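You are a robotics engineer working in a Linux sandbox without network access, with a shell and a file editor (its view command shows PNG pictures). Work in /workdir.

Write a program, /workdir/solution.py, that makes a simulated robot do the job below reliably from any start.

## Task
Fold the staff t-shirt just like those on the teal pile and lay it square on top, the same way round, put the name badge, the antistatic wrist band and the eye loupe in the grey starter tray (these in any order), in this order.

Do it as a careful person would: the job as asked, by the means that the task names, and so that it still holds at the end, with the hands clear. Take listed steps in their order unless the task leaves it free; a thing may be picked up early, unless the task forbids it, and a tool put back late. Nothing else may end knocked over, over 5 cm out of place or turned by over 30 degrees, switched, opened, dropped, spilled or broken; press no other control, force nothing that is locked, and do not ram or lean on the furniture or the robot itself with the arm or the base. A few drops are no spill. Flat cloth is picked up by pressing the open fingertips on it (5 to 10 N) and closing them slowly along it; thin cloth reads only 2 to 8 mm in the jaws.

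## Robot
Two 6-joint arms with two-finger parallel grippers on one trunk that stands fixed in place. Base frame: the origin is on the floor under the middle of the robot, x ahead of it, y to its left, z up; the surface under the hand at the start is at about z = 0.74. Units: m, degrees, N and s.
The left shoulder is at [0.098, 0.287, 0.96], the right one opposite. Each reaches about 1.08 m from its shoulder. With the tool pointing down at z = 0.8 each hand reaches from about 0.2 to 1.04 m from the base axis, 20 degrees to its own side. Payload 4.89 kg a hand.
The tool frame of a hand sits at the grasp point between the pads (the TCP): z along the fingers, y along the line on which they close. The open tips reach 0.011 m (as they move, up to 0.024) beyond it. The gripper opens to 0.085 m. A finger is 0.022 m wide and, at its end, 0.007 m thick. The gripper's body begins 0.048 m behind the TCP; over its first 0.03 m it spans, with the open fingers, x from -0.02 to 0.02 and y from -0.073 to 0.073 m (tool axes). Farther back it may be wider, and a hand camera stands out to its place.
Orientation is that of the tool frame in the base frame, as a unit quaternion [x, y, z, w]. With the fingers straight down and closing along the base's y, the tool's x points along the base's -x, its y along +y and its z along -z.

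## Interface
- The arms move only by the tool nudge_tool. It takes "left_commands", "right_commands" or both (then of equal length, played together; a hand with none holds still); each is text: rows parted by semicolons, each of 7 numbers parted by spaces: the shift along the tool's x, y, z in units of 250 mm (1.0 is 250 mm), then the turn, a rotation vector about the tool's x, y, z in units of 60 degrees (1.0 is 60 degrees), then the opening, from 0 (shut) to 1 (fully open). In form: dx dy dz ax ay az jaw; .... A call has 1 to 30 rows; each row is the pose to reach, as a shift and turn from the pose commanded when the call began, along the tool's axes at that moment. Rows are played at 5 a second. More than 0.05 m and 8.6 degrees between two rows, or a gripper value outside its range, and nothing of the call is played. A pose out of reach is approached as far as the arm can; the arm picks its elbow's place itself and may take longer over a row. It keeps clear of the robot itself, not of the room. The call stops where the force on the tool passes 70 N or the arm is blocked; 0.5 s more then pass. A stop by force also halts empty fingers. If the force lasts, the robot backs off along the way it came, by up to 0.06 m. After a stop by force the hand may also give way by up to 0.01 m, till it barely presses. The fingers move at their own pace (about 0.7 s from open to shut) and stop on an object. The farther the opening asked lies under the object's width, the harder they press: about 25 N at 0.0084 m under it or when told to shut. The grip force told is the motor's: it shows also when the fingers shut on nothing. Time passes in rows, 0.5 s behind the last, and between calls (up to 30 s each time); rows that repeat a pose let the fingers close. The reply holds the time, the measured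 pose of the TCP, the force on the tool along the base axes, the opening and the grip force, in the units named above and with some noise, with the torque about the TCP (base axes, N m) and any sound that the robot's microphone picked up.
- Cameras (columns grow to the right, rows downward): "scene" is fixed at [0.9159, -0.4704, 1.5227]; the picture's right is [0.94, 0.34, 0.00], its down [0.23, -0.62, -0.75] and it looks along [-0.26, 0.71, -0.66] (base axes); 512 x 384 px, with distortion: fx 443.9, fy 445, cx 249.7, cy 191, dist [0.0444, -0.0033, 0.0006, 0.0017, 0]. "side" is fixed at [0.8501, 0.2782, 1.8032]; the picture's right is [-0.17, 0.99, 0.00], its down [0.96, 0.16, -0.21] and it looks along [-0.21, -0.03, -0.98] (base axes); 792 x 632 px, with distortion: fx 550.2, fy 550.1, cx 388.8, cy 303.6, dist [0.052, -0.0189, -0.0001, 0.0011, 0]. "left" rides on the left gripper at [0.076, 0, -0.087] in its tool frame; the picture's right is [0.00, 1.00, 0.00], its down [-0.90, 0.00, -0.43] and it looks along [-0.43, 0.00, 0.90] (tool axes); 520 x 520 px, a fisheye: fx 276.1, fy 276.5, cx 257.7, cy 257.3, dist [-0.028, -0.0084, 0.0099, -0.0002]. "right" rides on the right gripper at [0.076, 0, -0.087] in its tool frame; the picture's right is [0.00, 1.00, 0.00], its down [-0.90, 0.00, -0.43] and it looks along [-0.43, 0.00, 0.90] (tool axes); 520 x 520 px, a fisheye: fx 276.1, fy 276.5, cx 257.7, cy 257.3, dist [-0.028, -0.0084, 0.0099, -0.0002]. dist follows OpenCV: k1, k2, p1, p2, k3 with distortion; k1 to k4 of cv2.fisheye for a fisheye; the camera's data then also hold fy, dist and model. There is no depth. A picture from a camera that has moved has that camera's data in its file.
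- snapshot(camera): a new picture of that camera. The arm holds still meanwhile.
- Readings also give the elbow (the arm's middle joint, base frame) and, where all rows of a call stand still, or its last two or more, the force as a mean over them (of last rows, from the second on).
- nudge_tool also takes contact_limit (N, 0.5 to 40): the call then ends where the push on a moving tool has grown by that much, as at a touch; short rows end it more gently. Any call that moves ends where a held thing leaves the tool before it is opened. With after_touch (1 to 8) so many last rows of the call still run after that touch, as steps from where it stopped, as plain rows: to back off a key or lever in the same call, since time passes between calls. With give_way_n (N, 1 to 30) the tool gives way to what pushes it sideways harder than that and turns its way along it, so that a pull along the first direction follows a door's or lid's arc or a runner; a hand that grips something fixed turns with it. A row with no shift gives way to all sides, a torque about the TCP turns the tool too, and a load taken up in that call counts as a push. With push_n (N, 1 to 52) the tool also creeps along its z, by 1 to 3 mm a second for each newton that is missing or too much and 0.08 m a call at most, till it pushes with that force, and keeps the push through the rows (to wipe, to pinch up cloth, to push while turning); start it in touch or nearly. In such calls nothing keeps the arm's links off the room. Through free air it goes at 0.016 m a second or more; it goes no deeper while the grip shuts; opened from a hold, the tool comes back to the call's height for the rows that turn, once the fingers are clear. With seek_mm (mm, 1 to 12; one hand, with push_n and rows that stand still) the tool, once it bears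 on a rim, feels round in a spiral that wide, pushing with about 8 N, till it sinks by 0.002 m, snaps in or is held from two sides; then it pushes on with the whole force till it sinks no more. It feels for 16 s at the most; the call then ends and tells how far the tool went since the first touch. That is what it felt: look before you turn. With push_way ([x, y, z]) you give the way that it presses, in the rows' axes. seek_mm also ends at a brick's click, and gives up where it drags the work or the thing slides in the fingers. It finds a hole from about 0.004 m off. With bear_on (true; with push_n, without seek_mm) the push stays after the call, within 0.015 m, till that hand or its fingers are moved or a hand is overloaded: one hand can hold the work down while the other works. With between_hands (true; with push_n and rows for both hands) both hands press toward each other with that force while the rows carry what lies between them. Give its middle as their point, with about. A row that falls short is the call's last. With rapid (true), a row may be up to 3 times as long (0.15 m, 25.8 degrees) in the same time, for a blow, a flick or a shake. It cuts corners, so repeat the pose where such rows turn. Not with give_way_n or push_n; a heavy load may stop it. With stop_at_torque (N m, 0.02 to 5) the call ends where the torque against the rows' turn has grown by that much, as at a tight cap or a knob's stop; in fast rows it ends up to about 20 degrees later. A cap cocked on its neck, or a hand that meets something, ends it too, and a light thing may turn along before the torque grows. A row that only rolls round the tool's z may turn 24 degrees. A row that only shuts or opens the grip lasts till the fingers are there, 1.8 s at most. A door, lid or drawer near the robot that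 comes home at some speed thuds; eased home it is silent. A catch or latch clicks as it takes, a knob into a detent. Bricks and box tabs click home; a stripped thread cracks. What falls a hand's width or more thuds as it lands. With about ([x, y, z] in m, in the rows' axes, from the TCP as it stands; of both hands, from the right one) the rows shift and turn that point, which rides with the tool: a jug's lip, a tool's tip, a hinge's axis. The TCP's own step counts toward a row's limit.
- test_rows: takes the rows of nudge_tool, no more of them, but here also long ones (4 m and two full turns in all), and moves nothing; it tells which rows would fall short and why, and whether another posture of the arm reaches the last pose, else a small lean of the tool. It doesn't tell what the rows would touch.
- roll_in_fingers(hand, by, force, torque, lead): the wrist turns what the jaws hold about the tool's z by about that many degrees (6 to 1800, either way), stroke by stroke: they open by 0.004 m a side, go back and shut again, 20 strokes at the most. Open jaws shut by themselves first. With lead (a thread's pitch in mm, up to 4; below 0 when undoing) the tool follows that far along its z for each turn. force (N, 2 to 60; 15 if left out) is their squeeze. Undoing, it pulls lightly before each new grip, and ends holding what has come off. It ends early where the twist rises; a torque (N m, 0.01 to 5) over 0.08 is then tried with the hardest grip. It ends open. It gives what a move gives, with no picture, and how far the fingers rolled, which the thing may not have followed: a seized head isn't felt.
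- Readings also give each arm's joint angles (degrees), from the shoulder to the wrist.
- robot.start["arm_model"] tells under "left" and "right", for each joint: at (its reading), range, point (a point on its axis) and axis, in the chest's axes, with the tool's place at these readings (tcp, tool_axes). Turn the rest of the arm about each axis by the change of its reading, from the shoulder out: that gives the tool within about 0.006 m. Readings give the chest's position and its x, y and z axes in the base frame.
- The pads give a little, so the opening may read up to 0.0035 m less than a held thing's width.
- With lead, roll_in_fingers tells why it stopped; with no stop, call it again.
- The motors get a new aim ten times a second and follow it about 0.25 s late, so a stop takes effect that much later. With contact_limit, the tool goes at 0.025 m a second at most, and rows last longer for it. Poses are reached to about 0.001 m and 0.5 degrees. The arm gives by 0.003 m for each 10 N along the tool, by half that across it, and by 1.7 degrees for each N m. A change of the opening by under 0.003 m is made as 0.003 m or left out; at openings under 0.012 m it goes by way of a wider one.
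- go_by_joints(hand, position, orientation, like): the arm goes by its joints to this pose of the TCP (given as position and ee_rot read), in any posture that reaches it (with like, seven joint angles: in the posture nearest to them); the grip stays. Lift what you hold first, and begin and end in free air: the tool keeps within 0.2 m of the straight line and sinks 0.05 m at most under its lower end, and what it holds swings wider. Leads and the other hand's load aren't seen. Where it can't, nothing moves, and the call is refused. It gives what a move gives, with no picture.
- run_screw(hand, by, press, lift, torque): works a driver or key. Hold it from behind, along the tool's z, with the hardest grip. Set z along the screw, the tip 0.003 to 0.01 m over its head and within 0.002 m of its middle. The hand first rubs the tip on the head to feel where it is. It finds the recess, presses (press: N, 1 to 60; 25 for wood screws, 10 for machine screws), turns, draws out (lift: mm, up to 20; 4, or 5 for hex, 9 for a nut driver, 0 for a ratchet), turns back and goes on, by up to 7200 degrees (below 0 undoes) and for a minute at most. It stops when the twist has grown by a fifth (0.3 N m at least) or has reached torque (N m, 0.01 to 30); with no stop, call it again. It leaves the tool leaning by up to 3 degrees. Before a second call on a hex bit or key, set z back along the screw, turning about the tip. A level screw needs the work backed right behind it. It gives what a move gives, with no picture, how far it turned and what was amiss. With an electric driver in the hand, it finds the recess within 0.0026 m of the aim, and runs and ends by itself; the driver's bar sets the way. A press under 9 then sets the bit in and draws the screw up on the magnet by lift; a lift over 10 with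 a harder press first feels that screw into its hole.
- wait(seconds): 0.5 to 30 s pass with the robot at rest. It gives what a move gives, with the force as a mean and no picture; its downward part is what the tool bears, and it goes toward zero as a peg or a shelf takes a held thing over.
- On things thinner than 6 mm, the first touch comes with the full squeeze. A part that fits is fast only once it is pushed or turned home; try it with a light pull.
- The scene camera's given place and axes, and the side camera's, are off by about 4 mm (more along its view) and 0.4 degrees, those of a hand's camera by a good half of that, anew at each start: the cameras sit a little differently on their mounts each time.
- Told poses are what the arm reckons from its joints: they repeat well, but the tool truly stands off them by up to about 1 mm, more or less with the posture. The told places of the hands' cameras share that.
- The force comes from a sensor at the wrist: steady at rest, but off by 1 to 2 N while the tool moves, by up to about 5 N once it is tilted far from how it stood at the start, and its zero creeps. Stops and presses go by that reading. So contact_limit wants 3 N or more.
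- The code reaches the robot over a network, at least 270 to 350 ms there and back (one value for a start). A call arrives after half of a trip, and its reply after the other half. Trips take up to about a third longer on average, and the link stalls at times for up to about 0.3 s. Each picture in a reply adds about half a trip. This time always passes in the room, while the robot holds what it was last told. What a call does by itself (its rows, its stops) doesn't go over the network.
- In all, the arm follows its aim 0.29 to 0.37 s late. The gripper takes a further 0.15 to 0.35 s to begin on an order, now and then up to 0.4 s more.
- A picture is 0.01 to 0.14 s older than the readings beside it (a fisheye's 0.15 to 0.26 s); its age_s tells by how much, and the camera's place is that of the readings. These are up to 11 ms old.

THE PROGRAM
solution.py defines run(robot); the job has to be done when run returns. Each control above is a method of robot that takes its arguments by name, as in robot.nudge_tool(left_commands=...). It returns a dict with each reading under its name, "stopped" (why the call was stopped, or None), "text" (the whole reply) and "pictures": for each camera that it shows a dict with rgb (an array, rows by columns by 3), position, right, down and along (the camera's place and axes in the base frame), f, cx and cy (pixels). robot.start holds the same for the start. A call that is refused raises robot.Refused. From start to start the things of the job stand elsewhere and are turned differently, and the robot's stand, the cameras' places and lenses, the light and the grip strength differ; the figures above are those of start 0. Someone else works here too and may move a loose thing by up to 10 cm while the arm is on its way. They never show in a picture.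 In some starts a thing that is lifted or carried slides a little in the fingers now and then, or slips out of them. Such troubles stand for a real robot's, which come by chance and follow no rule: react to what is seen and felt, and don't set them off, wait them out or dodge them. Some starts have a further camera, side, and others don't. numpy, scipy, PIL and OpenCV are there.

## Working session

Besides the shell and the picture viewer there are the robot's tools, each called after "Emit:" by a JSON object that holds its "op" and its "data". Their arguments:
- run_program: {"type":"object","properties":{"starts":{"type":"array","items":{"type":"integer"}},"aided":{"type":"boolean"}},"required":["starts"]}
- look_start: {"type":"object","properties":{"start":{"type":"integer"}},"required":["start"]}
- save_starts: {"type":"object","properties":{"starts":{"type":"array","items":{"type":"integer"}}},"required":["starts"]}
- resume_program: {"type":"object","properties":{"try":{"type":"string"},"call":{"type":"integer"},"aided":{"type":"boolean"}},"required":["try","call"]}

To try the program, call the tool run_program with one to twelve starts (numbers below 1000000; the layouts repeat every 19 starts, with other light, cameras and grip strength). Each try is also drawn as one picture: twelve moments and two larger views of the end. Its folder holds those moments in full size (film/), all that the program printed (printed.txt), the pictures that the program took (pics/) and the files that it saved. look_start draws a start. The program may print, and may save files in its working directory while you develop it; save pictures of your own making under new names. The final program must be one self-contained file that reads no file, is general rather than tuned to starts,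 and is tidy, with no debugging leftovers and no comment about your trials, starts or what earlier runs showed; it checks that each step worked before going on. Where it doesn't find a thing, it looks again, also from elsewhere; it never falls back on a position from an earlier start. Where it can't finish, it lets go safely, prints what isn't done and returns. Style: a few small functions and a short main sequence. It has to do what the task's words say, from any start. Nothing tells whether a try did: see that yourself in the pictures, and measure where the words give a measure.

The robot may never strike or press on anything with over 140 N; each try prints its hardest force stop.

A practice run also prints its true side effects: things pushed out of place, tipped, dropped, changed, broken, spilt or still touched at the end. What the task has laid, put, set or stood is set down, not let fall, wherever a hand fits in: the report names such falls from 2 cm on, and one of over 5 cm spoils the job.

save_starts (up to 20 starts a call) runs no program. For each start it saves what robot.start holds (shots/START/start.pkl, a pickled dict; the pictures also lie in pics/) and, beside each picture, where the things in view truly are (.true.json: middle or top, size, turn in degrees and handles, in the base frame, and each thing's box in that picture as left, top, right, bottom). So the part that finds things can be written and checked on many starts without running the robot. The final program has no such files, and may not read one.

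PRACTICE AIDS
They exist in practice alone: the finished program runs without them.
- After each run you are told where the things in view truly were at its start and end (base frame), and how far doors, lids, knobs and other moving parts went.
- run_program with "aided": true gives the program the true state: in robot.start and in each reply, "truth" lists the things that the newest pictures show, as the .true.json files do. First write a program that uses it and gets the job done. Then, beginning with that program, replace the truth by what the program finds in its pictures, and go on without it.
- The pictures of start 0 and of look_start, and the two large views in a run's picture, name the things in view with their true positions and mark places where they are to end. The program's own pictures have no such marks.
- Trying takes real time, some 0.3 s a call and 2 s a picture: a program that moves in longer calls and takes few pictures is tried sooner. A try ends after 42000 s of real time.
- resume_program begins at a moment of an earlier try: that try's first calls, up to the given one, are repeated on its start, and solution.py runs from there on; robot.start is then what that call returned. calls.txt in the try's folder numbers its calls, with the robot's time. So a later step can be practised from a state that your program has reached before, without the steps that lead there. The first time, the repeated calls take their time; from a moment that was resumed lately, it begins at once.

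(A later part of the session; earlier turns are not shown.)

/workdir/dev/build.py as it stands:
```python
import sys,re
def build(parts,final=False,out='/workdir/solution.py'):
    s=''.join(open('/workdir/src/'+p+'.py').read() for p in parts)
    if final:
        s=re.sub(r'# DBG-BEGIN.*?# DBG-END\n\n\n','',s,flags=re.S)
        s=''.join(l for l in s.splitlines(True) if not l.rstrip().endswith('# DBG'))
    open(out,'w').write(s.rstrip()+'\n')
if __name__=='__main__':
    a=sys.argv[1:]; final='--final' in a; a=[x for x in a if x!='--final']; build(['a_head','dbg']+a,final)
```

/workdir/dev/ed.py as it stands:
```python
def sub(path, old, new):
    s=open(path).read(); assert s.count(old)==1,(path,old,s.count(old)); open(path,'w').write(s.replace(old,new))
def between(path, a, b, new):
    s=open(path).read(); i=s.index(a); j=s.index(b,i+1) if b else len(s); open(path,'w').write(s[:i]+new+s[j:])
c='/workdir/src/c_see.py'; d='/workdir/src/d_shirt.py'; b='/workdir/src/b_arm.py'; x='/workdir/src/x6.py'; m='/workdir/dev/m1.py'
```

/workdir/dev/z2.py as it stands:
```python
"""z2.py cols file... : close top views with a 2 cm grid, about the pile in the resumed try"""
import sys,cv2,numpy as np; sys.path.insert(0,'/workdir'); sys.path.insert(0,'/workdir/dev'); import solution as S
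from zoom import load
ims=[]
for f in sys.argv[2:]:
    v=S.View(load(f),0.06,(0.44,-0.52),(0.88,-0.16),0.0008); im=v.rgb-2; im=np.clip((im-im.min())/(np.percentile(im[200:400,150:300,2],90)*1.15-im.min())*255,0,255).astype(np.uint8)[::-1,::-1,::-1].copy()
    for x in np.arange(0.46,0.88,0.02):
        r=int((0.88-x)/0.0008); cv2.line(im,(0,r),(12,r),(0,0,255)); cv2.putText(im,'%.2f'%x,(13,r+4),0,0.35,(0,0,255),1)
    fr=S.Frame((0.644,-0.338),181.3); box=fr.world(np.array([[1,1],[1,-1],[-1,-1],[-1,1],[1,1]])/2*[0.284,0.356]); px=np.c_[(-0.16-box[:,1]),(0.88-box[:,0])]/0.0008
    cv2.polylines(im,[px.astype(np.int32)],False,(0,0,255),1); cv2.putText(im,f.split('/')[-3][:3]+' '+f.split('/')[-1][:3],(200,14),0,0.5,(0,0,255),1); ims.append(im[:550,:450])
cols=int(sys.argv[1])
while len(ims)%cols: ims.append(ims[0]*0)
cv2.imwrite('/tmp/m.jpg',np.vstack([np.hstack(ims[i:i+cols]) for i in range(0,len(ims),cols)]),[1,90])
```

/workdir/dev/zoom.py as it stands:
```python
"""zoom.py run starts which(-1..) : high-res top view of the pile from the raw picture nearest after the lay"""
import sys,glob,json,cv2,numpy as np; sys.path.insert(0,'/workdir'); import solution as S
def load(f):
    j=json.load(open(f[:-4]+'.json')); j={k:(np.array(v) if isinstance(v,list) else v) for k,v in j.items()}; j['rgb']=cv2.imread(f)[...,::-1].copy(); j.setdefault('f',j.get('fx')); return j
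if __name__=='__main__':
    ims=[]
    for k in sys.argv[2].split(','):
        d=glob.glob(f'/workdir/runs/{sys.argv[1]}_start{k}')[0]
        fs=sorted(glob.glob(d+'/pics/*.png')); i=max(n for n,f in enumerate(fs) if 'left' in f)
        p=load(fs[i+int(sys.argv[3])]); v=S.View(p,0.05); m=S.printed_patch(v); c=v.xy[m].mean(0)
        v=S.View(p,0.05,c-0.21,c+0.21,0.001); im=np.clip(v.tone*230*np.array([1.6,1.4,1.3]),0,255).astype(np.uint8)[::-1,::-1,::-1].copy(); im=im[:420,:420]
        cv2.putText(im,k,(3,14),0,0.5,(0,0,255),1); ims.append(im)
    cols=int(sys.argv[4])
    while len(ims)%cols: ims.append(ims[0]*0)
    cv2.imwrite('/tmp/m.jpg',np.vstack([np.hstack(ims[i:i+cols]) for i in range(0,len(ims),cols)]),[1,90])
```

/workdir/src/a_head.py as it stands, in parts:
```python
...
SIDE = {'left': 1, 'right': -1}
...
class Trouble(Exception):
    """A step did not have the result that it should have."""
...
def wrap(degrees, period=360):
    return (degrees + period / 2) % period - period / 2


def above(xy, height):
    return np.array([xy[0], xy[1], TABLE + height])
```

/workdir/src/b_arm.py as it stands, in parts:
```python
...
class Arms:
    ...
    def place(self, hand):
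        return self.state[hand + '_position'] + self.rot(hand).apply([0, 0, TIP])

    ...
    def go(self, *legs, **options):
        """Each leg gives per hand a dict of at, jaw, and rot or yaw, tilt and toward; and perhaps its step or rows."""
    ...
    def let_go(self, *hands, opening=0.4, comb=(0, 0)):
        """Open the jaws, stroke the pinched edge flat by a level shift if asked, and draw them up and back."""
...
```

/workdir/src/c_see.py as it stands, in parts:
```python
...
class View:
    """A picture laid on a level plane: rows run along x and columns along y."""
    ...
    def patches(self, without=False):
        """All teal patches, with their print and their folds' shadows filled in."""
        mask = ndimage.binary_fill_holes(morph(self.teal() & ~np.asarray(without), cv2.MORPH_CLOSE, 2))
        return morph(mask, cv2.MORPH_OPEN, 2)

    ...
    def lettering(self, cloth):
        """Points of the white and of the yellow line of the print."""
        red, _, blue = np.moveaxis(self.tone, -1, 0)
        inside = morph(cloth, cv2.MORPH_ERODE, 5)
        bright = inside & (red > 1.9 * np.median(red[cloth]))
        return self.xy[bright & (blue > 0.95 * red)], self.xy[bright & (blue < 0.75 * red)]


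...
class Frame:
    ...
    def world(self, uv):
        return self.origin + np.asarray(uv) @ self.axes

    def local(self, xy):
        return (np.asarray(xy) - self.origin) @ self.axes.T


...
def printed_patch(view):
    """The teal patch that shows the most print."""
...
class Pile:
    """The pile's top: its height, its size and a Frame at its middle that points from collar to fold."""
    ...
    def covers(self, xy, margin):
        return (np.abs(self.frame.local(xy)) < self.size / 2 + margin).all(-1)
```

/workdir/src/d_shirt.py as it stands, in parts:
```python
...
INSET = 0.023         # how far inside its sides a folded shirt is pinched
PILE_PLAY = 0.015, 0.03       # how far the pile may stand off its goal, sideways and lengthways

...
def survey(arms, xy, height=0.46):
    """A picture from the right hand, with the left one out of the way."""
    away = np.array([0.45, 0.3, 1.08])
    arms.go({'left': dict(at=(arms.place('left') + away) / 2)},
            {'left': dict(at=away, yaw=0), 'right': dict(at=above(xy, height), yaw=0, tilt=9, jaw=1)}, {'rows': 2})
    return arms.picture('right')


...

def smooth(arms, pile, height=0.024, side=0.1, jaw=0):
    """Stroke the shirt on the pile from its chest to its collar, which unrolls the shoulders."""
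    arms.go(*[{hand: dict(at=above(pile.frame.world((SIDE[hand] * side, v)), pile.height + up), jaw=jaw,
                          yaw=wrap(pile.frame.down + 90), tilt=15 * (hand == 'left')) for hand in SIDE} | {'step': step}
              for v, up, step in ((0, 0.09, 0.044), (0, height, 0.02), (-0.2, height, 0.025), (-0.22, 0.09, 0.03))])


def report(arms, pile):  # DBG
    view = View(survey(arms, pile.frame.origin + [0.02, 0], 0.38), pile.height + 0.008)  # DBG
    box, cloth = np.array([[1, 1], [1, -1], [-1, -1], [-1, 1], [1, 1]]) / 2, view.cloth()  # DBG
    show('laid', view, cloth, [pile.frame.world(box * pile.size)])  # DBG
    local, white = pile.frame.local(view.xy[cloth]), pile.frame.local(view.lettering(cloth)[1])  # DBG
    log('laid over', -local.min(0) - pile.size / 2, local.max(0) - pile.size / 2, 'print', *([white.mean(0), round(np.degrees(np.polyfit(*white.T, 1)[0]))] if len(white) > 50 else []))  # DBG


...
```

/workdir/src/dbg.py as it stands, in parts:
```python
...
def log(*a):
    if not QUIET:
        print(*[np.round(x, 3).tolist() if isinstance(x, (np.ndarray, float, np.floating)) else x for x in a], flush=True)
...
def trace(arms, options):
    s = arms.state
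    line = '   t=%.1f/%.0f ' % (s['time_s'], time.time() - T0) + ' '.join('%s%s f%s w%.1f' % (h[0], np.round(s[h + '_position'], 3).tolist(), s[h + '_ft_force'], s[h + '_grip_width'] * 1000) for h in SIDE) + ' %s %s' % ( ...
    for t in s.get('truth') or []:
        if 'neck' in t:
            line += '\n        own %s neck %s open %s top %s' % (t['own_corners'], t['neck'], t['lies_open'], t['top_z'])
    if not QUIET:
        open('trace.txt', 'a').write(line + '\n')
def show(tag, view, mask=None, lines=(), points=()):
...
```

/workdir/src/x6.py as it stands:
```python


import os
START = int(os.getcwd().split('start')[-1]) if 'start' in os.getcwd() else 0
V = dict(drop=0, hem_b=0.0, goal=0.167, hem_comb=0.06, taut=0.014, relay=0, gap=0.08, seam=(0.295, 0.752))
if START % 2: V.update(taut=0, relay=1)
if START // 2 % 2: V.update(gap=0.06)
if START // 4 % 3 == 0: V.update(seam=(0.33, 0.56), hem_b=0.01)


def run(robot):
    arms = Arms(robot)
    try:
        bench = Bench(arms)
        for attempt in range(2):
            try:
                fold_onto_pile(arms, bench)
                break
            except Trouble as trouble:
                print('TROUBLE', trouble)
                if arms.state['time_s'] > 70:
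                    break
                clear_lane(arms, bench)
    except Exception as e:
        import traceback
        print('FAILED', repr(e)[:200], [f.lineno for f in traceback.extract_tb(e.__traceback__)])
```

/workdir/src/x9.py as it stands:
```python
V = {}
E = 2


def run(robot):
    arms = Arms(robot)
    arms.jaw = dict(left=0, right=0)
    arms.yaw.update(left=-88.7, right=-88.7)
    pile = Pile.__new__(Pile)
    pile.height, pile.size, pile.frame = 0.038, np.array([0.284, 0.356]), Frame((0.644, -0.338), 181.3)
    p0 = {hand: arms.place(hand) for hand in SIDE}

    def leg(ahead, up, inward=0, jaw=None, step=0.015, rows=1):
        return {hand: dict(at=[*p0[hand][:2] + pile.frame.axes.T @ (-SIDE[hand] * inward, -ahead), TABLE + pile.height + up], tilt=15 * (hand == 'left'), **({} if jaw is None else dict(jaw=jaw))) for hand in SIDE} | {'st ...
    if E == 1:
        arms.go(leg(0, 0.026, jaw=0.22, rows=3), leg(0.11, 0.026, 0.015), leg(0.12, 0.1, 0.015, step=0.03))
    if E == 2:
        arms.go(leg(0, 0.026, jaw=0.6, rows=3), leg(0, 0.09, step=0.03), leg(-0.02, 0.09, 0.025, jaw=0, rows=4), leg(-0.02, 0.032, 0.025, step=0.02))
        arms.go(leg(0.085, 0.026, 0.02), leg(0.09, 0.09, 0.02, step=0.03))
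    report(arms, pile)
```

Emit:
{"op": "resume_program", "data": {"try": "026_start487", "call": 80, "aided": true}}

```text
start 487: the program ran to its end; ended at 305 s after 4 calls; force stops 0; side effects: staff pile was pushed out of place; picture: runs/029_start487/film.png
truly, at the start (base frame, m): teal staff t-shirt middle [0.754, -0.072, 0.784], its own corners (two of the hem, then the upper outer ends) [[0.66, -0.081, 0.744], [0.765, -0.052, 0.742], [0.676, -0.201, 0.752], [0.685, -0.012, 0.741]], the middle of its top edge [0.866, -0.103, 0.744], 12% lying open; name badge middle [0.598, 0.396, 0.748], turned 164.0 degrees; grey starter tray inside top [0.87, 0.359, 0.744], turned -91.0 degrees; antistatic wrist band middle [0.682, 0.286, 0.749], turned 95.0 degrees; eye loupe middle [0.686, 0.393, 0.757], turned 89.0 degrees
truly, at the end (base frame, m): teal staff t-shirt middle [0.645, -0.334, 0.793], its own corners (two of the hem, then the upper outer ends) [[0.778, -0.296, 0.797], [0.785, -0.427, 0.793], [0.681, -0.312, 0.784], [0.688, -0.38, 0.796]], the middle of its top edge [0.815, -0.336, 0.781], 27% lying open; name badge middle [0.598, 0.396, 0.748], turned 164.0 degrees; grey starter tray inside top [0.87, 0.359, 0.744], turned -91.0 degrees; antistatic wrist band middle [0.682, 0.286, 0.749], turned 95.0 degrees; eye loupe middle [0.686, 0.393, 0.757], turned 89.0 degrees; folded teal t-shirt middle [0.646, -0.34, 0.769], turned -89.0 degrees
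laid over [0.001, 0.011] [0.011, -0.002] print [0.023, 0.009] 2
```

```bash
cd /workdir; d=$(ls -d runs/*_start487 | tail -1); cut -c1-170 $d/trace.txt; python3 dev/z2.py 1 $(ls $d/pics/*right.png | tail -1)
```

```text
   t=296.1/163 l[0.703, -0.235, 0.832] f[0.7, -0.1, 1.0] w0.0 r[0.708, -0.432, 0.832] f[0.0, 0.7, 0.2] w0.0  
        own [[0.775, -0.296, 0.806], [0.777, -0.425, 0.801], [0.665, -0.303, 0.784], [0.666, -0.376, 0.795]] neck [0.683, -0.334, 0.808] open 0.25 top 0.83
   t=299.3/234 l[0.81, -0.225, 0.89] f[1.0, 0.3, 1.4] w0.0 r[0.818, -0.435, 0.893] f[0.0, 0.5, -1.0] w0.0  
        own [[0.779, -0.296, 0.797], [0.785, -0.426, 0.794], [0.681, -0.312, 0.784], [0.688, -0.38, 0.795]] neck [0.814, -0.337, 0.781] open 0.27 top 0.838
   t=304.7/261 l[0.45, 0.301, 1.102] f[0.3, 0.0, -0.4] w0.0 r[0.66, -0.338, 1.144] f[-0.4, 0.9, -0.5] w85.1  
        own [[0.778, -0.296, 0.797], [0.785, -0.427, 0.793], [0.681, -0.312, 0.784], [0.688, -0.38, 0.796]] neck [0.815, -0.336, 0.781] open 0.27 top 0.824
```

View /tmp/m.jpg

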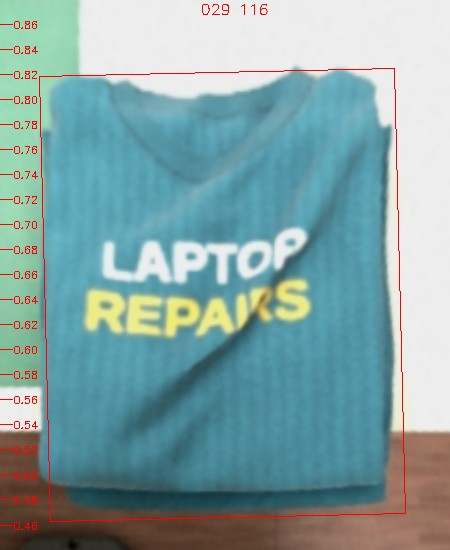

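```bash
cd /workdir; PYTHONPATH=dev python3 - <<'E'
from ed import *
sub('src/x9.py',"E = 2\n","E = 3\n")
sub('src/x9.py',"    report(arms, pile)","""    if E == 3:
        arms.go(leg(0, 0.026, jaw=0.6, rows=3), leg(0, 0.09, step=0.03), leg(-0.015, 0.09, 0.025, jaw=0, rows=4), leg(-0.015, 0.038, 0.025, step=0.02),
                leg(0.055, 0.038, 0.025), leg(0.085, 0.06, 0.02), leg(0.09, 0.09, 0.02, step=0.03))
    report(arms, pile)""")
E
python3 dev/build.py b_arm c_see d_shirt e_things x9; cd dev; python3 - <<'E'
import sys,glob,numpy as np; sys.path.insert(0,'/workdir'); import solution as S
from zoom import load
S.QUIET=True
for k in (460,465,467,487,476):
    fs=sorted(glob.glob(f'/workdir/runs/024_start{k}/pics/*right.png'))
    p=load(fs[3]); pile=S.Pile(p,0.039); v=S.View(p,0.039); m=S.printed_patch(v); w,y=[pile.frame.local(q) for q in v.lettering(m)]
    loc=pile.frame.local(v.xy[m])
    print(k,pile.frame.origin.round(3),pile.size.round(3),'white',w.mean(0).round(3),'yellow',y.mean(0).round(3),np.ptp(y,axis=0).round(3), loc.min(0).round(3),loc.max(0).round(3))
import json
for t in json.load(open('/workdir/shots/0/pics/000_scene.true.json'))['things']:
    if 'teal' in t['name']: print(t)
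E
```

```text
460 [ 0.55 -0.64] [0.282 0.352] white [-0.002  0.003] yellow [0.002 0.036] [0.176 0.033] [-0.139 -0.174] [0.139 0.176]
465 [ 0.651 -0.635] [0.28  0.354] white [-0.001  0.004] yellow [0.003 0.036] [0.176 0.031] [-0.138 -0.173] [0.14  0.177]
467 [ 0.553 -0.639] [0.284 0.354] white [-0.     0.003] yellow [0.002 0.036] [0.176 0.031] [-0.14  -0.175] [0.14  0.177]
487 [ 0.751 -0.632] [0.284 0.354] white [-0.001  0.004] yellow [-0.     0.036] [0.176 0.032] [-0.14  -0.173] [0.14  0.177]
476 [ 0.638 -0.622] [0.28  0.352] white [-0.003  0.003] yellow [0.002 0.036] [0.174 0.032] [-0.139 -0.173] [0.139 0.176]
{'name': 'teal staff t-shirt', 'centre': [0.64, -0.113, 0.784], 'corners': [[0.743, -0.194, 0.75], [0.709, -0.042, 0.801], [0.555, -0.035, 0.743], [0.564, -0.255, 0.747]], 'top_z': 0.884, 'own_corners': [[0.545, -0.114, 0.744], [0.652, -0.095, 0.742], [0.55, -0.235, 0.752], [0.575, -0.048, 0.741]], 'lies_open': 0.12, 'neck': [0.748, -0.153, 0.744], 'box': [108, 288, 235, 388]}
```

Emit:
{"op": "resume_program", "data": {"try": "026_start487", "call": 80, "aided": true}}

```text
start 487: the program ran to its end; ended at 304 s after 3 calls; force stops 0; side effects: staff pile was pushed out of place; picture: runs/030_start487/film.png
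truly, at the start (base frame, m): teal staff t-shirt middle [0.754, -0.072, 0.784], its own corners (two of the hem, then the upper outer ends) [[0.66, -0.081, 0.744], [0.765, -0.052, 0.742], [0.676, -0.201, 0.752], [0.685, -0.012, 0.741]], the middle of its top edge [0.866, -0.103, 0.744], 12% lying open; name badge middle [0.598, 0.396, 0.748], turned 164.0 degrees; grey starter tray inside top [0.87, 0.359, 0.744], turned -91.0 degrees; antistatic wrist band middle [0.682, 0.286, 0.749], turned 95.0 degrees; eye loupe middle [0.686, 0.393, 0.757], turned 89.0 degrees
truly, at the end (base frame, m): teal staff t-shirt middle [0.633, -0.331, 0.794], its own corners (two of the hem, then the upper outer ends) [[0.774, -0.296, 0.806], [0.779, -0.425, 0.8], [0.665, -0.303, 0.784], [0.666, -0.376, 0.796]], the middle of its top edge [0.705, -0.334, 0.8], 25% lying open; name badge middle [0.598, 0.396, 0.748], turned 164.0 degrees; grey starter tray inside top [0.87, 0.359, 0.744], turned -91.0 degrees; antistatic wrist band middle [0.682, 0.286, 0.749], turned 95.0 degrees; eye loupe middle [0.686, 0.393, 0.757], turned 89.0 degrees; folded teal t-shirt middle [0.646, -0.34, 0.769], turned -89.0 degrees; folded teal t-shirt middle [0.662, -0.347, 0.749], turned -91.0 degrees
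laid over [-0.001, -0.013] [0.011, -0.002] print [0.011, 0.023] -4
```

```bash
cd /workdir; d=$(ls -d runs/*_start487 | tail -1); cut -c1-170 $d/trace.txt; python3 dev/z2.py 1 $(ls $d/pics/*right.png | tail -1)
```

```text
   t=298.1/352 l[0.81, -0.226, 0.89] f[0.9, 1.2, 1.1] w0.0 r[0.818, -0.435, 0.891] f[-0.1, 0.4, -0.7] w0.0  
        own [[0.774, -0.296, 0.806], [0.779, -0.425, 0.8], [0.665, -0.303, 0.784], [0.666, -0.376, 0.796]] neck [0.706, -0.334, 0.8] open 0.25 top 0.852
   t=303.4/374 l[0.447, 0.298, 1.102] f[0.4, -0.5, 0.5] w0.0 r[0.66, -0.339, 1.143] f[0.4, 0.4, -0.6] w85.1  
        own [[0.774, -0.296, 0.806], [0.779, -0.425, 0.8], [0.665, -0.303, 0.784], [0.666, -0.376, 0.796]] neck [0.705, -0.334, 0.8] open 0.25 top 0.852
```

View /tmp/m.jpg

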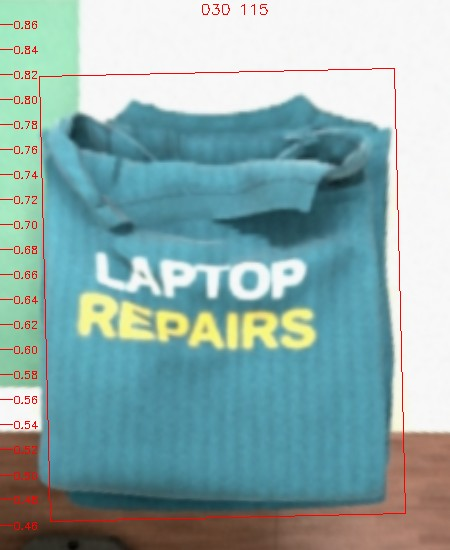

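```bash
cd /workdir; PYTHONPATH=dev python3 - <<'E'
from ed import *
between(d,"def smooth(arms","def report",'''def stroke(arms, pile, spans, heights):
    """With shut fingertips, draw the top layers of the shirt on the pile along a span of its length, one per hand."""
    arms.go(*[{hand: dict(at=above(pile.frame.world((SIDE[hand] * STROKE, span[end])), pile.height + height), jaw=0,
                          yaw=wrap(pile.frame.down + 90), tilt=15 * (hand == 'left')) for hand, span in spans.items()}
              | {'step': step}
              for end, height, step in ((0, 0.08, 0.044), (0, heights[0], 0.02), (1, heights[1], 0.012), (1, 0.08, 0.03))])


def print_levels(arms, pile):
    """How far along the pile the print's lower line runs, under the left hand's stroke and under the right's."""
    view = View(survey(arms, pile.frame.origin + [0.02, 0], 0.38), pile.height + 0.028)
    cloth = view.patches() & pile.covers(view.xy, 0.02)
    line = pile.frame.local(view.lettering(cloth)[1])
    box = np.array([[1, 1], [1, -1], [-1, -1], [-1, 1], [1, 1]]) / 2  # DBG
    show('print', view, cloth, [pile.frame.world(box * pile.size)])  # DBG
    if len(line) < 200:
        raise Trouble('the print does not show on top')
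    levels = np.polyval(np.polyfit(*line.T, 1), (STROKE, -STROKE))
    log('print', len(line), line.mean(0)[0], levels)  # DBG
    return levels


def smooth(arms, pile, held):
    """Unroll the shoulders, which lie back on the chest from where they were held, and draw them evenly to the pile's."""
    laid = print_levels(arms, pile)
    stroke(arms, pile, {hand: (v + 0.02, v - 0.078) for hand, v in held.items()}, (0.031, 0.026))
    for _ in range(2):
        levels = print_levels(arms, pile)
        short = levels - (laid - max(laid.mean() - V['level'], *(laid - levels)))
        if short.max() < 0.006:
            break
        stroke(arms, pile, {hand: (v - 0.135, v - 0.135 - gap) for hand, v, gap in zip(SIDE, levels, short)}, (0.02, 0.02))


''')
sub(d,"PILE_PLAY =","STROKE = 0.098        # how far from its middle line the shirt on the pile is stroked\nPILE_PLAY =")
sub('src/x9.py',"E = 3\n","E = 4\n")
sub('src/x9.py',"V = {}","V = dict(level=0.008)")
sub('src/x9.py',"    report(arms, pile)","""    if E == 4:
        held = {hand: pile.frame.local(arms.place(hand)[:2])[1] for hand in SIDE}
        arms.let_go('left', 'right', opening=0.6)
        smooth(arms, pile, held)
    report(arms, pile)""")
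sub('src/dbg.py',"own %s neck %s open %s top %s' % (t['own_corners'], t['neck'], t['lies_open'], t['top_z'])","own %s neck %s open %s top %s corners %s' % (t['own_corners'], t['neck'], t['lies_open'], t['top_z'], t['corners'])")
E
python3 dev/build.py b_arm c_see d_shirt e_things x9
```

```text
(no output)
```

Emit:
{"op": "resume_program", "data": {"try": "026_start487", "call": 80, "aided": true}}

```text
start 487: the program ran to its end; ended at 337 s after 12 calls; force stops 0; side effects: staff pile was pushed out of place; picture: runs/031_start487/film.png
truly, at the start (base frame, m): teal staff t-shirt middle [0.754, -0.072, 0.784], its own corners (two of the hem, then the upper outer ends) [[0.66, -0.081, 0.744], [0.765, -0.052, 0.742], [0.676, -0.201, 0.752], [0.685, -0.012, 0.741]], the middle of its top edge [0.866, -0.103, 0.744], 12% lying open; name badge middle [0.598, 0.396, 0.748], turned 164.0 degrees; grey starter tray inside top [0.87, 0.359, 0.744], turned -91.0 degrees; antistatic wrist band middle [0.682, 0.286, 0.749], turned 95.0 degrees; eye loupe middle [0.686, 0.393, 0.757], turned 89.0 degrees
truly, at the end (base frame, m): teal staff t-shirt middle [0.643, -0.332, 0.793], its own corners (two of the hem, then the upper outer ends) [[0.777, -0.297, 0.802], [0.782, -0.425, 0.79], [0.675, -0.307, 0.784], [0.686, -0.373, 0.796]], the middle of its top edge [0.749, -0.344, 0.807], 25% lying open; name badge middle [0.598, 0.396, 0.748], turned 164.0 degrees; grey starter tray inside top [0.87, 0.359, 0.744], turned -91.0 degrees; antistatic wrist band middle [0.682, 0.286, 0.749], turned 95.0 degrees; eye loupe middle [0.686, 0.393, 0.757], turned 89.0 degrees; folded teal t-shirt middle [0.646, -0.34, 0.769], turned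 -89.0 degrees
print 448 0.015 [0.018, 0.035]
print 314 0.024 [0.016, 0.014]
print 407 0.026 [0.015, 0.014]
laid over [-0.001, 0.006] [0.011, -0.001] print [0.018, 0.012] 1
```

```bash
cd /workdir; d=$(ls -d runs/*_start487 | tail -1); cut -c1-270 $d/trace.txt | tail -4; python3 dev/z2.py 3 $(ls $d/pics/*right.png | tail -4 | head -3)
```

```text
   t=331.2/636 l[0.774, -0.233, 0.883] f[1.0, -0.3, 0.7] w0.0 r[0.767, -0.434, 0.882] f[0.3, 0.4, -0.8] w0.0  
        own [[0.777, -0.297, 0.802], [0.782, -0.425, 0.79], [0.675, -0.307, 0.784], [0.686, -0.373, 0.796]] neck [0.749, -0.344, 0.807] open 0.25 top 0.824 corners [[0.826, -0.446, 0.795], [0.781, -0.194, 0.789], [0.494, -0.201, 0.794], [0.496, -0.469, 0.789]]
   t=336.6/663 l[0.45, 0.3, 1.103] f[-0.2, -0.3, 0.5] w0.0 r[0.66, -0.337, 1.144] f[-0.1, 0.6, -0.5] w85.1  
        own [[0.777, -0.297, 0.802], [0.782, -0.425, 0.79], [0.675, -0.307, 0.784], [0.686, -0.373, 0.796]] neck [0.749, -0.344, 0.807] open 0.25 top 0.824 corners [[0.826, -0.446, 0.795], [0.781, -0.194, 0.789], [0.494, -0.201, 0.794], [0.496, -0.469, 0.789]]
```

View /tmp/m.jpg

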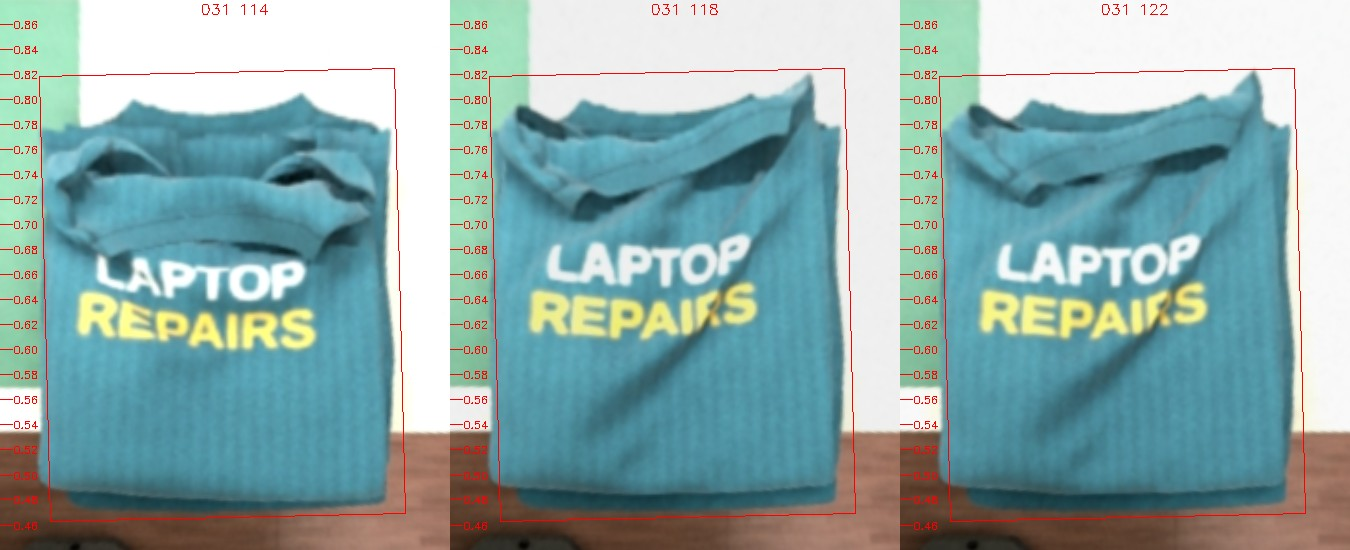

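```bash
cd /workdir; tail -3 runs/029_start487/calls.txt; PYTHONPATH=dev python3 - <<'E'
from ed import *
sub('src/x9.py',"E = 4\n","E = 5\n")
sub('src/x9.py',"    report(arms, pile)","""    if E == 5:
        levels = print_levels(arms, pile)
        stroke(arms, pile, {'left': (-0.075, -0.075 - 0.022), 'right': (-0.075, -0.075)}, (0.02, 0.02))
        levels = print_levels(arms, pile)
        stroke(arms, pile, {'left': (-0.06, -0.06 - 0.03), 'right': (-0.06, -0.09)}, (0.02, 0.02))
        levels = print_levels(arms, pile)
        return
    report(arms, pile)""")
E
python3 dev/build.py b_arm c_see d_shirt e_things x9
```

```text
82 299.3 s nudge_tool
83 304.7 s nudge_tool
84 305.0 s snapshot
```

Emit:
{"op": "resume_program", "data": {"try": "029_start487", "call": 84, "aided": true}}

```text
start 487: the program ran to its end; ended at 335 s after 8 calls; force stops 0; side effects: staff pile was pushed out of place; picture: runs/032_start487/film.png
truly, at the start (base frame, m): teal staff t-shirt middle [0.754, -0.072, 0.784], its own corners (two of the hem, then the upper outer ends) [[0.66, -0.081, 0.744], [0.765, -0.052, 0.742], [0.676, -0.201, 0.752], [0.685, -0.012, 0.741]], the middle of its top edge [0.866, -0.103, 0.744], 12% lying open; name badge middle [0.598, 0.396, 0.748], turned 164.0 degrees; grey starter tray inside top [0.87, 0.359, 0.744], turned -91.0 degrees; antistatic wrist band middle [0.682, 0.286, 0.749], turned 95.0 degrees; eye loupe middle [0.686, 0.393, 0.757], turned 89.0 degrees
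truly, at the end (base frame, m): teal staff t-shirt middle [0.646, -0.333, 0.792], its own corners (two of the hem, then the upper outer ends) [[0.779, -0.296, 0.797], [0.785, -0.427, 0.793], [0.681, -0.312, 0.784], [0.688, -0.38, 0.795]], the middle of its top edge [0.815, -0.336, 0.781], 27% lying open; name badge middle [0.598, 0.396, 0.748], turned 164.0 degrees; grey starter tray inside top [0.87, 0.359, 0.744], turned -91.0 degrees; antistatic wrist band middle [0.682, 0.286, 0.749], turned 95.0 degrees; eye loupe middle [0.686, 0.393, 0.757], turned 89.0 degrees; folded teal t-shirt middle [0.646, -0.34, 0.769], turned -89.0 degrees
print 276 0.018 [0.015, 0.007]
print 405 0.021 [0.01, 0.008]
print 229 0.001 [0.012, 0.005]
```

```bash
cd /workdir; d=$(ls -d runs/*_start487 | tail -1); cut -c1-270 $d/trace.txt | grep own | sed -n '1p;3p;5p'; python3 dev/z2.py 3 $(ls $d/pics/*right.png | tail -3)
```

```text
        own [[0.778, -0.296, 0.797], [0.785, -0.427, 0.793], [0.681, -0.312, 0.784], [0.688, -0.38, 0.796]] neck [0.815, -0.336, 0.781] open 0.27 top 0.824 corners [[0.823, -0.466, 0.785], [0.803, -0.208, 0.802], [0.497, -0.2, 0.785], [0.496, -0.469, 0.79]]
        own [[0.779, -0.296, 0.797], [0.785, -0.427, 0.793], [0.681, -0.312, 0.784], [0.688, -0.38, 0.796]] neck [0.815, -0.336, 0.781] open 0.27 top 0.822 corners [[0.823, -0.466, 0.785], [0.806, -0.208, 0.811], [0.497, -0.2, 0.785], [0.496, -0.469, 0.79]]
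        own [[0.779, -0.296, 0.797], [0.785, -0.427, 0.793], [0.681, -0.312, 0.784], [0.688, -0.38, 0.795]] neck [0.815, -0.336, 0.781] open 0.27 top 0.821 corners [[0.823, -0.466, 0.784], [0.806, -0.209, 0.811], [0.497, -0.2, 0.785], [0.496, -0.469, 0.79]]
```

View /tmp/m.jpg

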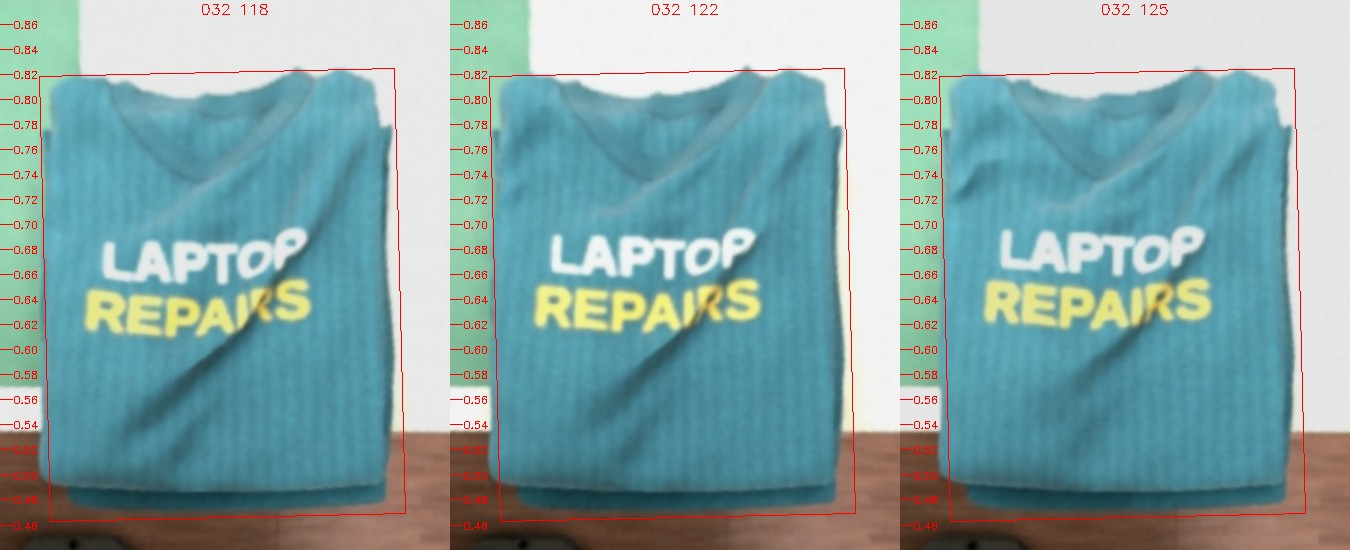

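```bash
cd /workdir; PYTHONPATH=dev python3 - <<'E'
from ed import *
between(d,"def stroke(arms","def print_levels",'''def stroke(arms, pile, level, lengths, force=2):
    """With shut fingertips, draw the top half of the shirt on the pile toward its collar, each side by its own length."""
    def both(height, share, step):
        return {hand: dict(at=above(pile.frame.world((SIDE[hand] * STROKE, level - share * length)), pile.height + height), jaw=0,
                           yaw=wrap(pile.frame.down + 90), tilt=15 * (hand == 'left'))
                for hand, length in zip(SIDE, lengths)} | {'step': step}
    arms.go(both(0.08, 0, 0.044), both(0.016, 0, 0.02))
    arms.go({'rows': 4}, both(0.016, 1, 0.008), push_n=force, push_way=[0, 0, 1])
    arms.go(both(0.08, 1, 0.03))


''')
sub('src/x9.py',"E = 5\n","E = 6\n")
sub('src/x9.py',"    report(arms, pile)","""    if E == 6:
        stroke(arms, pile, -0.06, (0.02, 0))
        levels = print_levels(arms, pile)
        stroke(arms, pile, -0.06, (0.03, 0.03))
        levels = print_levels(arms, pile)
        return
    report(arms, pile)""")
E
python3 dev/build.py b_arm c_see d_shirt e_things x9
```

```text
(no output)
```

Emit:
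{"op": "resume_program", "data": {"try": "029_start487", "call": 84, "aided": true}}

```text
start 487: the program ran to its end; ended at 334 s after 10 calls; force stops 0; side effects: staff pile was pushed out of place; picture: runs/033_start487/film.png
truly, at the start (base frame, m): teal staff t-shirt middle [0.754, -0.072, 0.784], its own corners (two of the hem, then the upper outer ends) [[0.66, -0.081, 0.744], [0.765, -0.052, 0.742], [0.676, -0.201, 0.752], [0.685, -0.012, 0.741]], the middle of its top edge [0.866, -0.103, 0.744], 12% lying open; name badge middle [0.598, 0.396, 0.748], turned 164.0 degrees; grey starter tray inside top [0.87, 0.359, 0.744], turned -91.0 degrees; antistatic wrist band middle [0.682, 0.286, 0.749], turned 95.0 degrees; eye loupe middle [0.686, 0.393, 0.757], turned 89.0 degrees
truly, at the end (base frame, m): teal staff t-shirt middle [0.649, -0.333, 0.793], its own corners (two of the hem, then the upper outer ends) [[0.779, -0.296, 0.796], [0.787, -0.426, 0.793], [0.681, -0.312, 0.784], [0.691, -0.381, 0.793]], the middle of its top edge [0.815, -0.336, 0.781], 27% lying open; name badge middle [0.598, 0.396, 0.748], turned 164.0 degrees; grey starter tray inside top [0.87, 0.359, 0.744], turned -91.0 degrees; antistatic wrist band middle [0.682, 0.286, 0.749], turned 95.0 degrees; eye loupe middle [0.686, 0.393, 0.757], turned 89.0 degrees; folded teal t-shirt middle [0.646, -0.34, 0.769], turned -89.0 degrees
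print 407 0.016 [0.007, 0.009]
print 280 0.009 [0.001, -0.009]
```

```bash
cd /workdir; d=$(ls -d runs/*_start487 | tail -1); cut -c1-250 $d/trace.txt ; python3 dev/z2.py 2 $(ls $d/pics/*right.png | tail -2)
```

```text
   t=309.9/427 l[0.698, -0.235, 0.819] f[0.8, 0.3, 1.8] w0.0 r[0.706, -0.435, 0.818] f[0.2, 0.6, -0.1] w0.0  
        own [[0.778, -0.296, 0.797], [0.785, -0.427, 0.793], [0.681, -0.312, 0.784], [0.688, -0.38, 0.795]] neck [0.815, -0.336, 0.781] open 0.27 top 0.824 corners [[0.823, -0.466, 0.785], [0.802, -0.208, 0.803], [0.497, -0.2, 0.786], [0.496, -0.469,
   t=312.2/501 l[0.717, -0.233, 0.818] f[-0.1, 0.0, 1.2] w0.0 r[0.706, -0.434, 0.814] f[0.6, 0.1, 1.0] w0.0 {'push_n': 2, 'push_way': [0, 0, 1]} 
        own [[0.779, -0.296, 0.797], [0.785, -0.427, 0.793], [0.681, -0.312, 0.784], [0.688, -0.38, 0.795]] neck [0.815, -0.336, 0.781] open 0.27 top 0.82 corners [[0.823, -0.466, 0.785], [0.805, -0.208, 0.812], [0.498, -0.2, 0.785], [0.496, -0.469, 
   t=313.7/542 l[0.717, -0.234, 0.881] f[0.7, -0.1, 0.9] w0.0 r[0.706, -0.435, 0.882] f[0.5, 0.3, -0.9] w0.0  
        own [[0.779, -0.296, 0.797], [0.785, -0.427, 0.793], [0.681, -0.312, 0.784], [0.688, -0.38, 0.796]] neck [0.815, -0.336, 0.781] open 0.27 top 0.821 corners [[0.823, -0.466, 0.784], [0.806, -0.209, 0.812], [0.497, -0.2, 0.784], [0.496, -0.469,
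   t=319.1/549 l[0.449, 0.3, 1.103] f[0.6, -0.6, 0.5] w0.0 r[0.661, -0.338, 1.143] f[0.0, 0.1, -0.3] w84.8  
        own [[0.779, -0.296, 0.797], [0.785, -0.427, 0.793], [0.681, -0.312, 0.784], [0.688, -0.38, 0.796]] neck [0.815, -0.336, 0.781] open 0.27 top 0.821 corners [[0.823, -0.466, 0.784], [0.806, -0.209, 0.812], [0.497, -0.2, 0.784], [0.496, -0.469,
   t=324.5/569 l[0.696, -0.235, 0.818] f[0.5, 0.6, 1.9] w0.0 r[0.706, -0.435, 0.819] f[0.3, 0.6, -0.6] w0.0  
        own [[0.779, -0.296, 0.797], [0.785, -0.427, 0.793], [0.681, -0.312, 0.784], [0.688, -0.38, 0.795]] neck [0.815, -0.336, 0.781] open 0.27 top 0.821 corners [[0.823, -0.466, 0.784], [0.806, -0.209, 0.812], [0.497, -0.2, 0.785], [0.496, -0.469,
   t=327.0/640 l[0.727, -0.233, 0.819] f[-0.1, -0.2, 1.1] w0.0 r[0.736, -0.434, 0.812] f[-2.3, 0.4, 1.7] w0.0 {'push_n': 2, 'push_way': [0, 0, 1]} 
        own [[0.779, -0.296, 0.796], [0.786, -0.426, 0.793], [0.681, -0.312, 0.784], [0.693, -0.382, 0.791]] neck [0.815, -0.336, 0.781] open 0.27 top 0.822 corners [[0.824, -0.464, 0.776], [0.807, -0.208, 0.811], [0.499, -0.202, 0.795], [0.503, -0.4
   t=328.5/693 l[0.728, -0.234, 0.881] f[0.5, -0.1, 0.9] w0.0 r[0.736, -0.434, 0.881] f[0.0, 0.3, -0.8] w0.0  
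        own [[0.779, -0.296, 0.796], [0.787, -0.426, 0.793], [0.681, -0.312, 0.784], [0.691, -0.381, 0.793]] neck [0.815, -0.336, 0.781] open 0.27 top 0.822 corners [[0.824, -0.464, 0.776], [0.809, -0.208, 0.808], [0.498, -0.201, 0.791], [0.501, -0.4
   t=333.8/705 l[0.449, 0.301, 1.101] f[0.5, -0.1, 0.3] w0.0 r[0.66, -0.34, 1.144] f[0.1, 0.6, -0.2] w85.1  
        own [[0.779, -0.296, 0.796], [0.787, -0.426, 0.793], [0.681, -0.312, 0.784], [0.691, -0.381, 0.793]] neck [0.815, -0.336, 0.781] open 0.27 top 0.822 corners [[0.824, -0.464, 0.776], [0.809, -0.208, 0.808], [0.498, -0.201, 0.791], [0.501, -0.4
```

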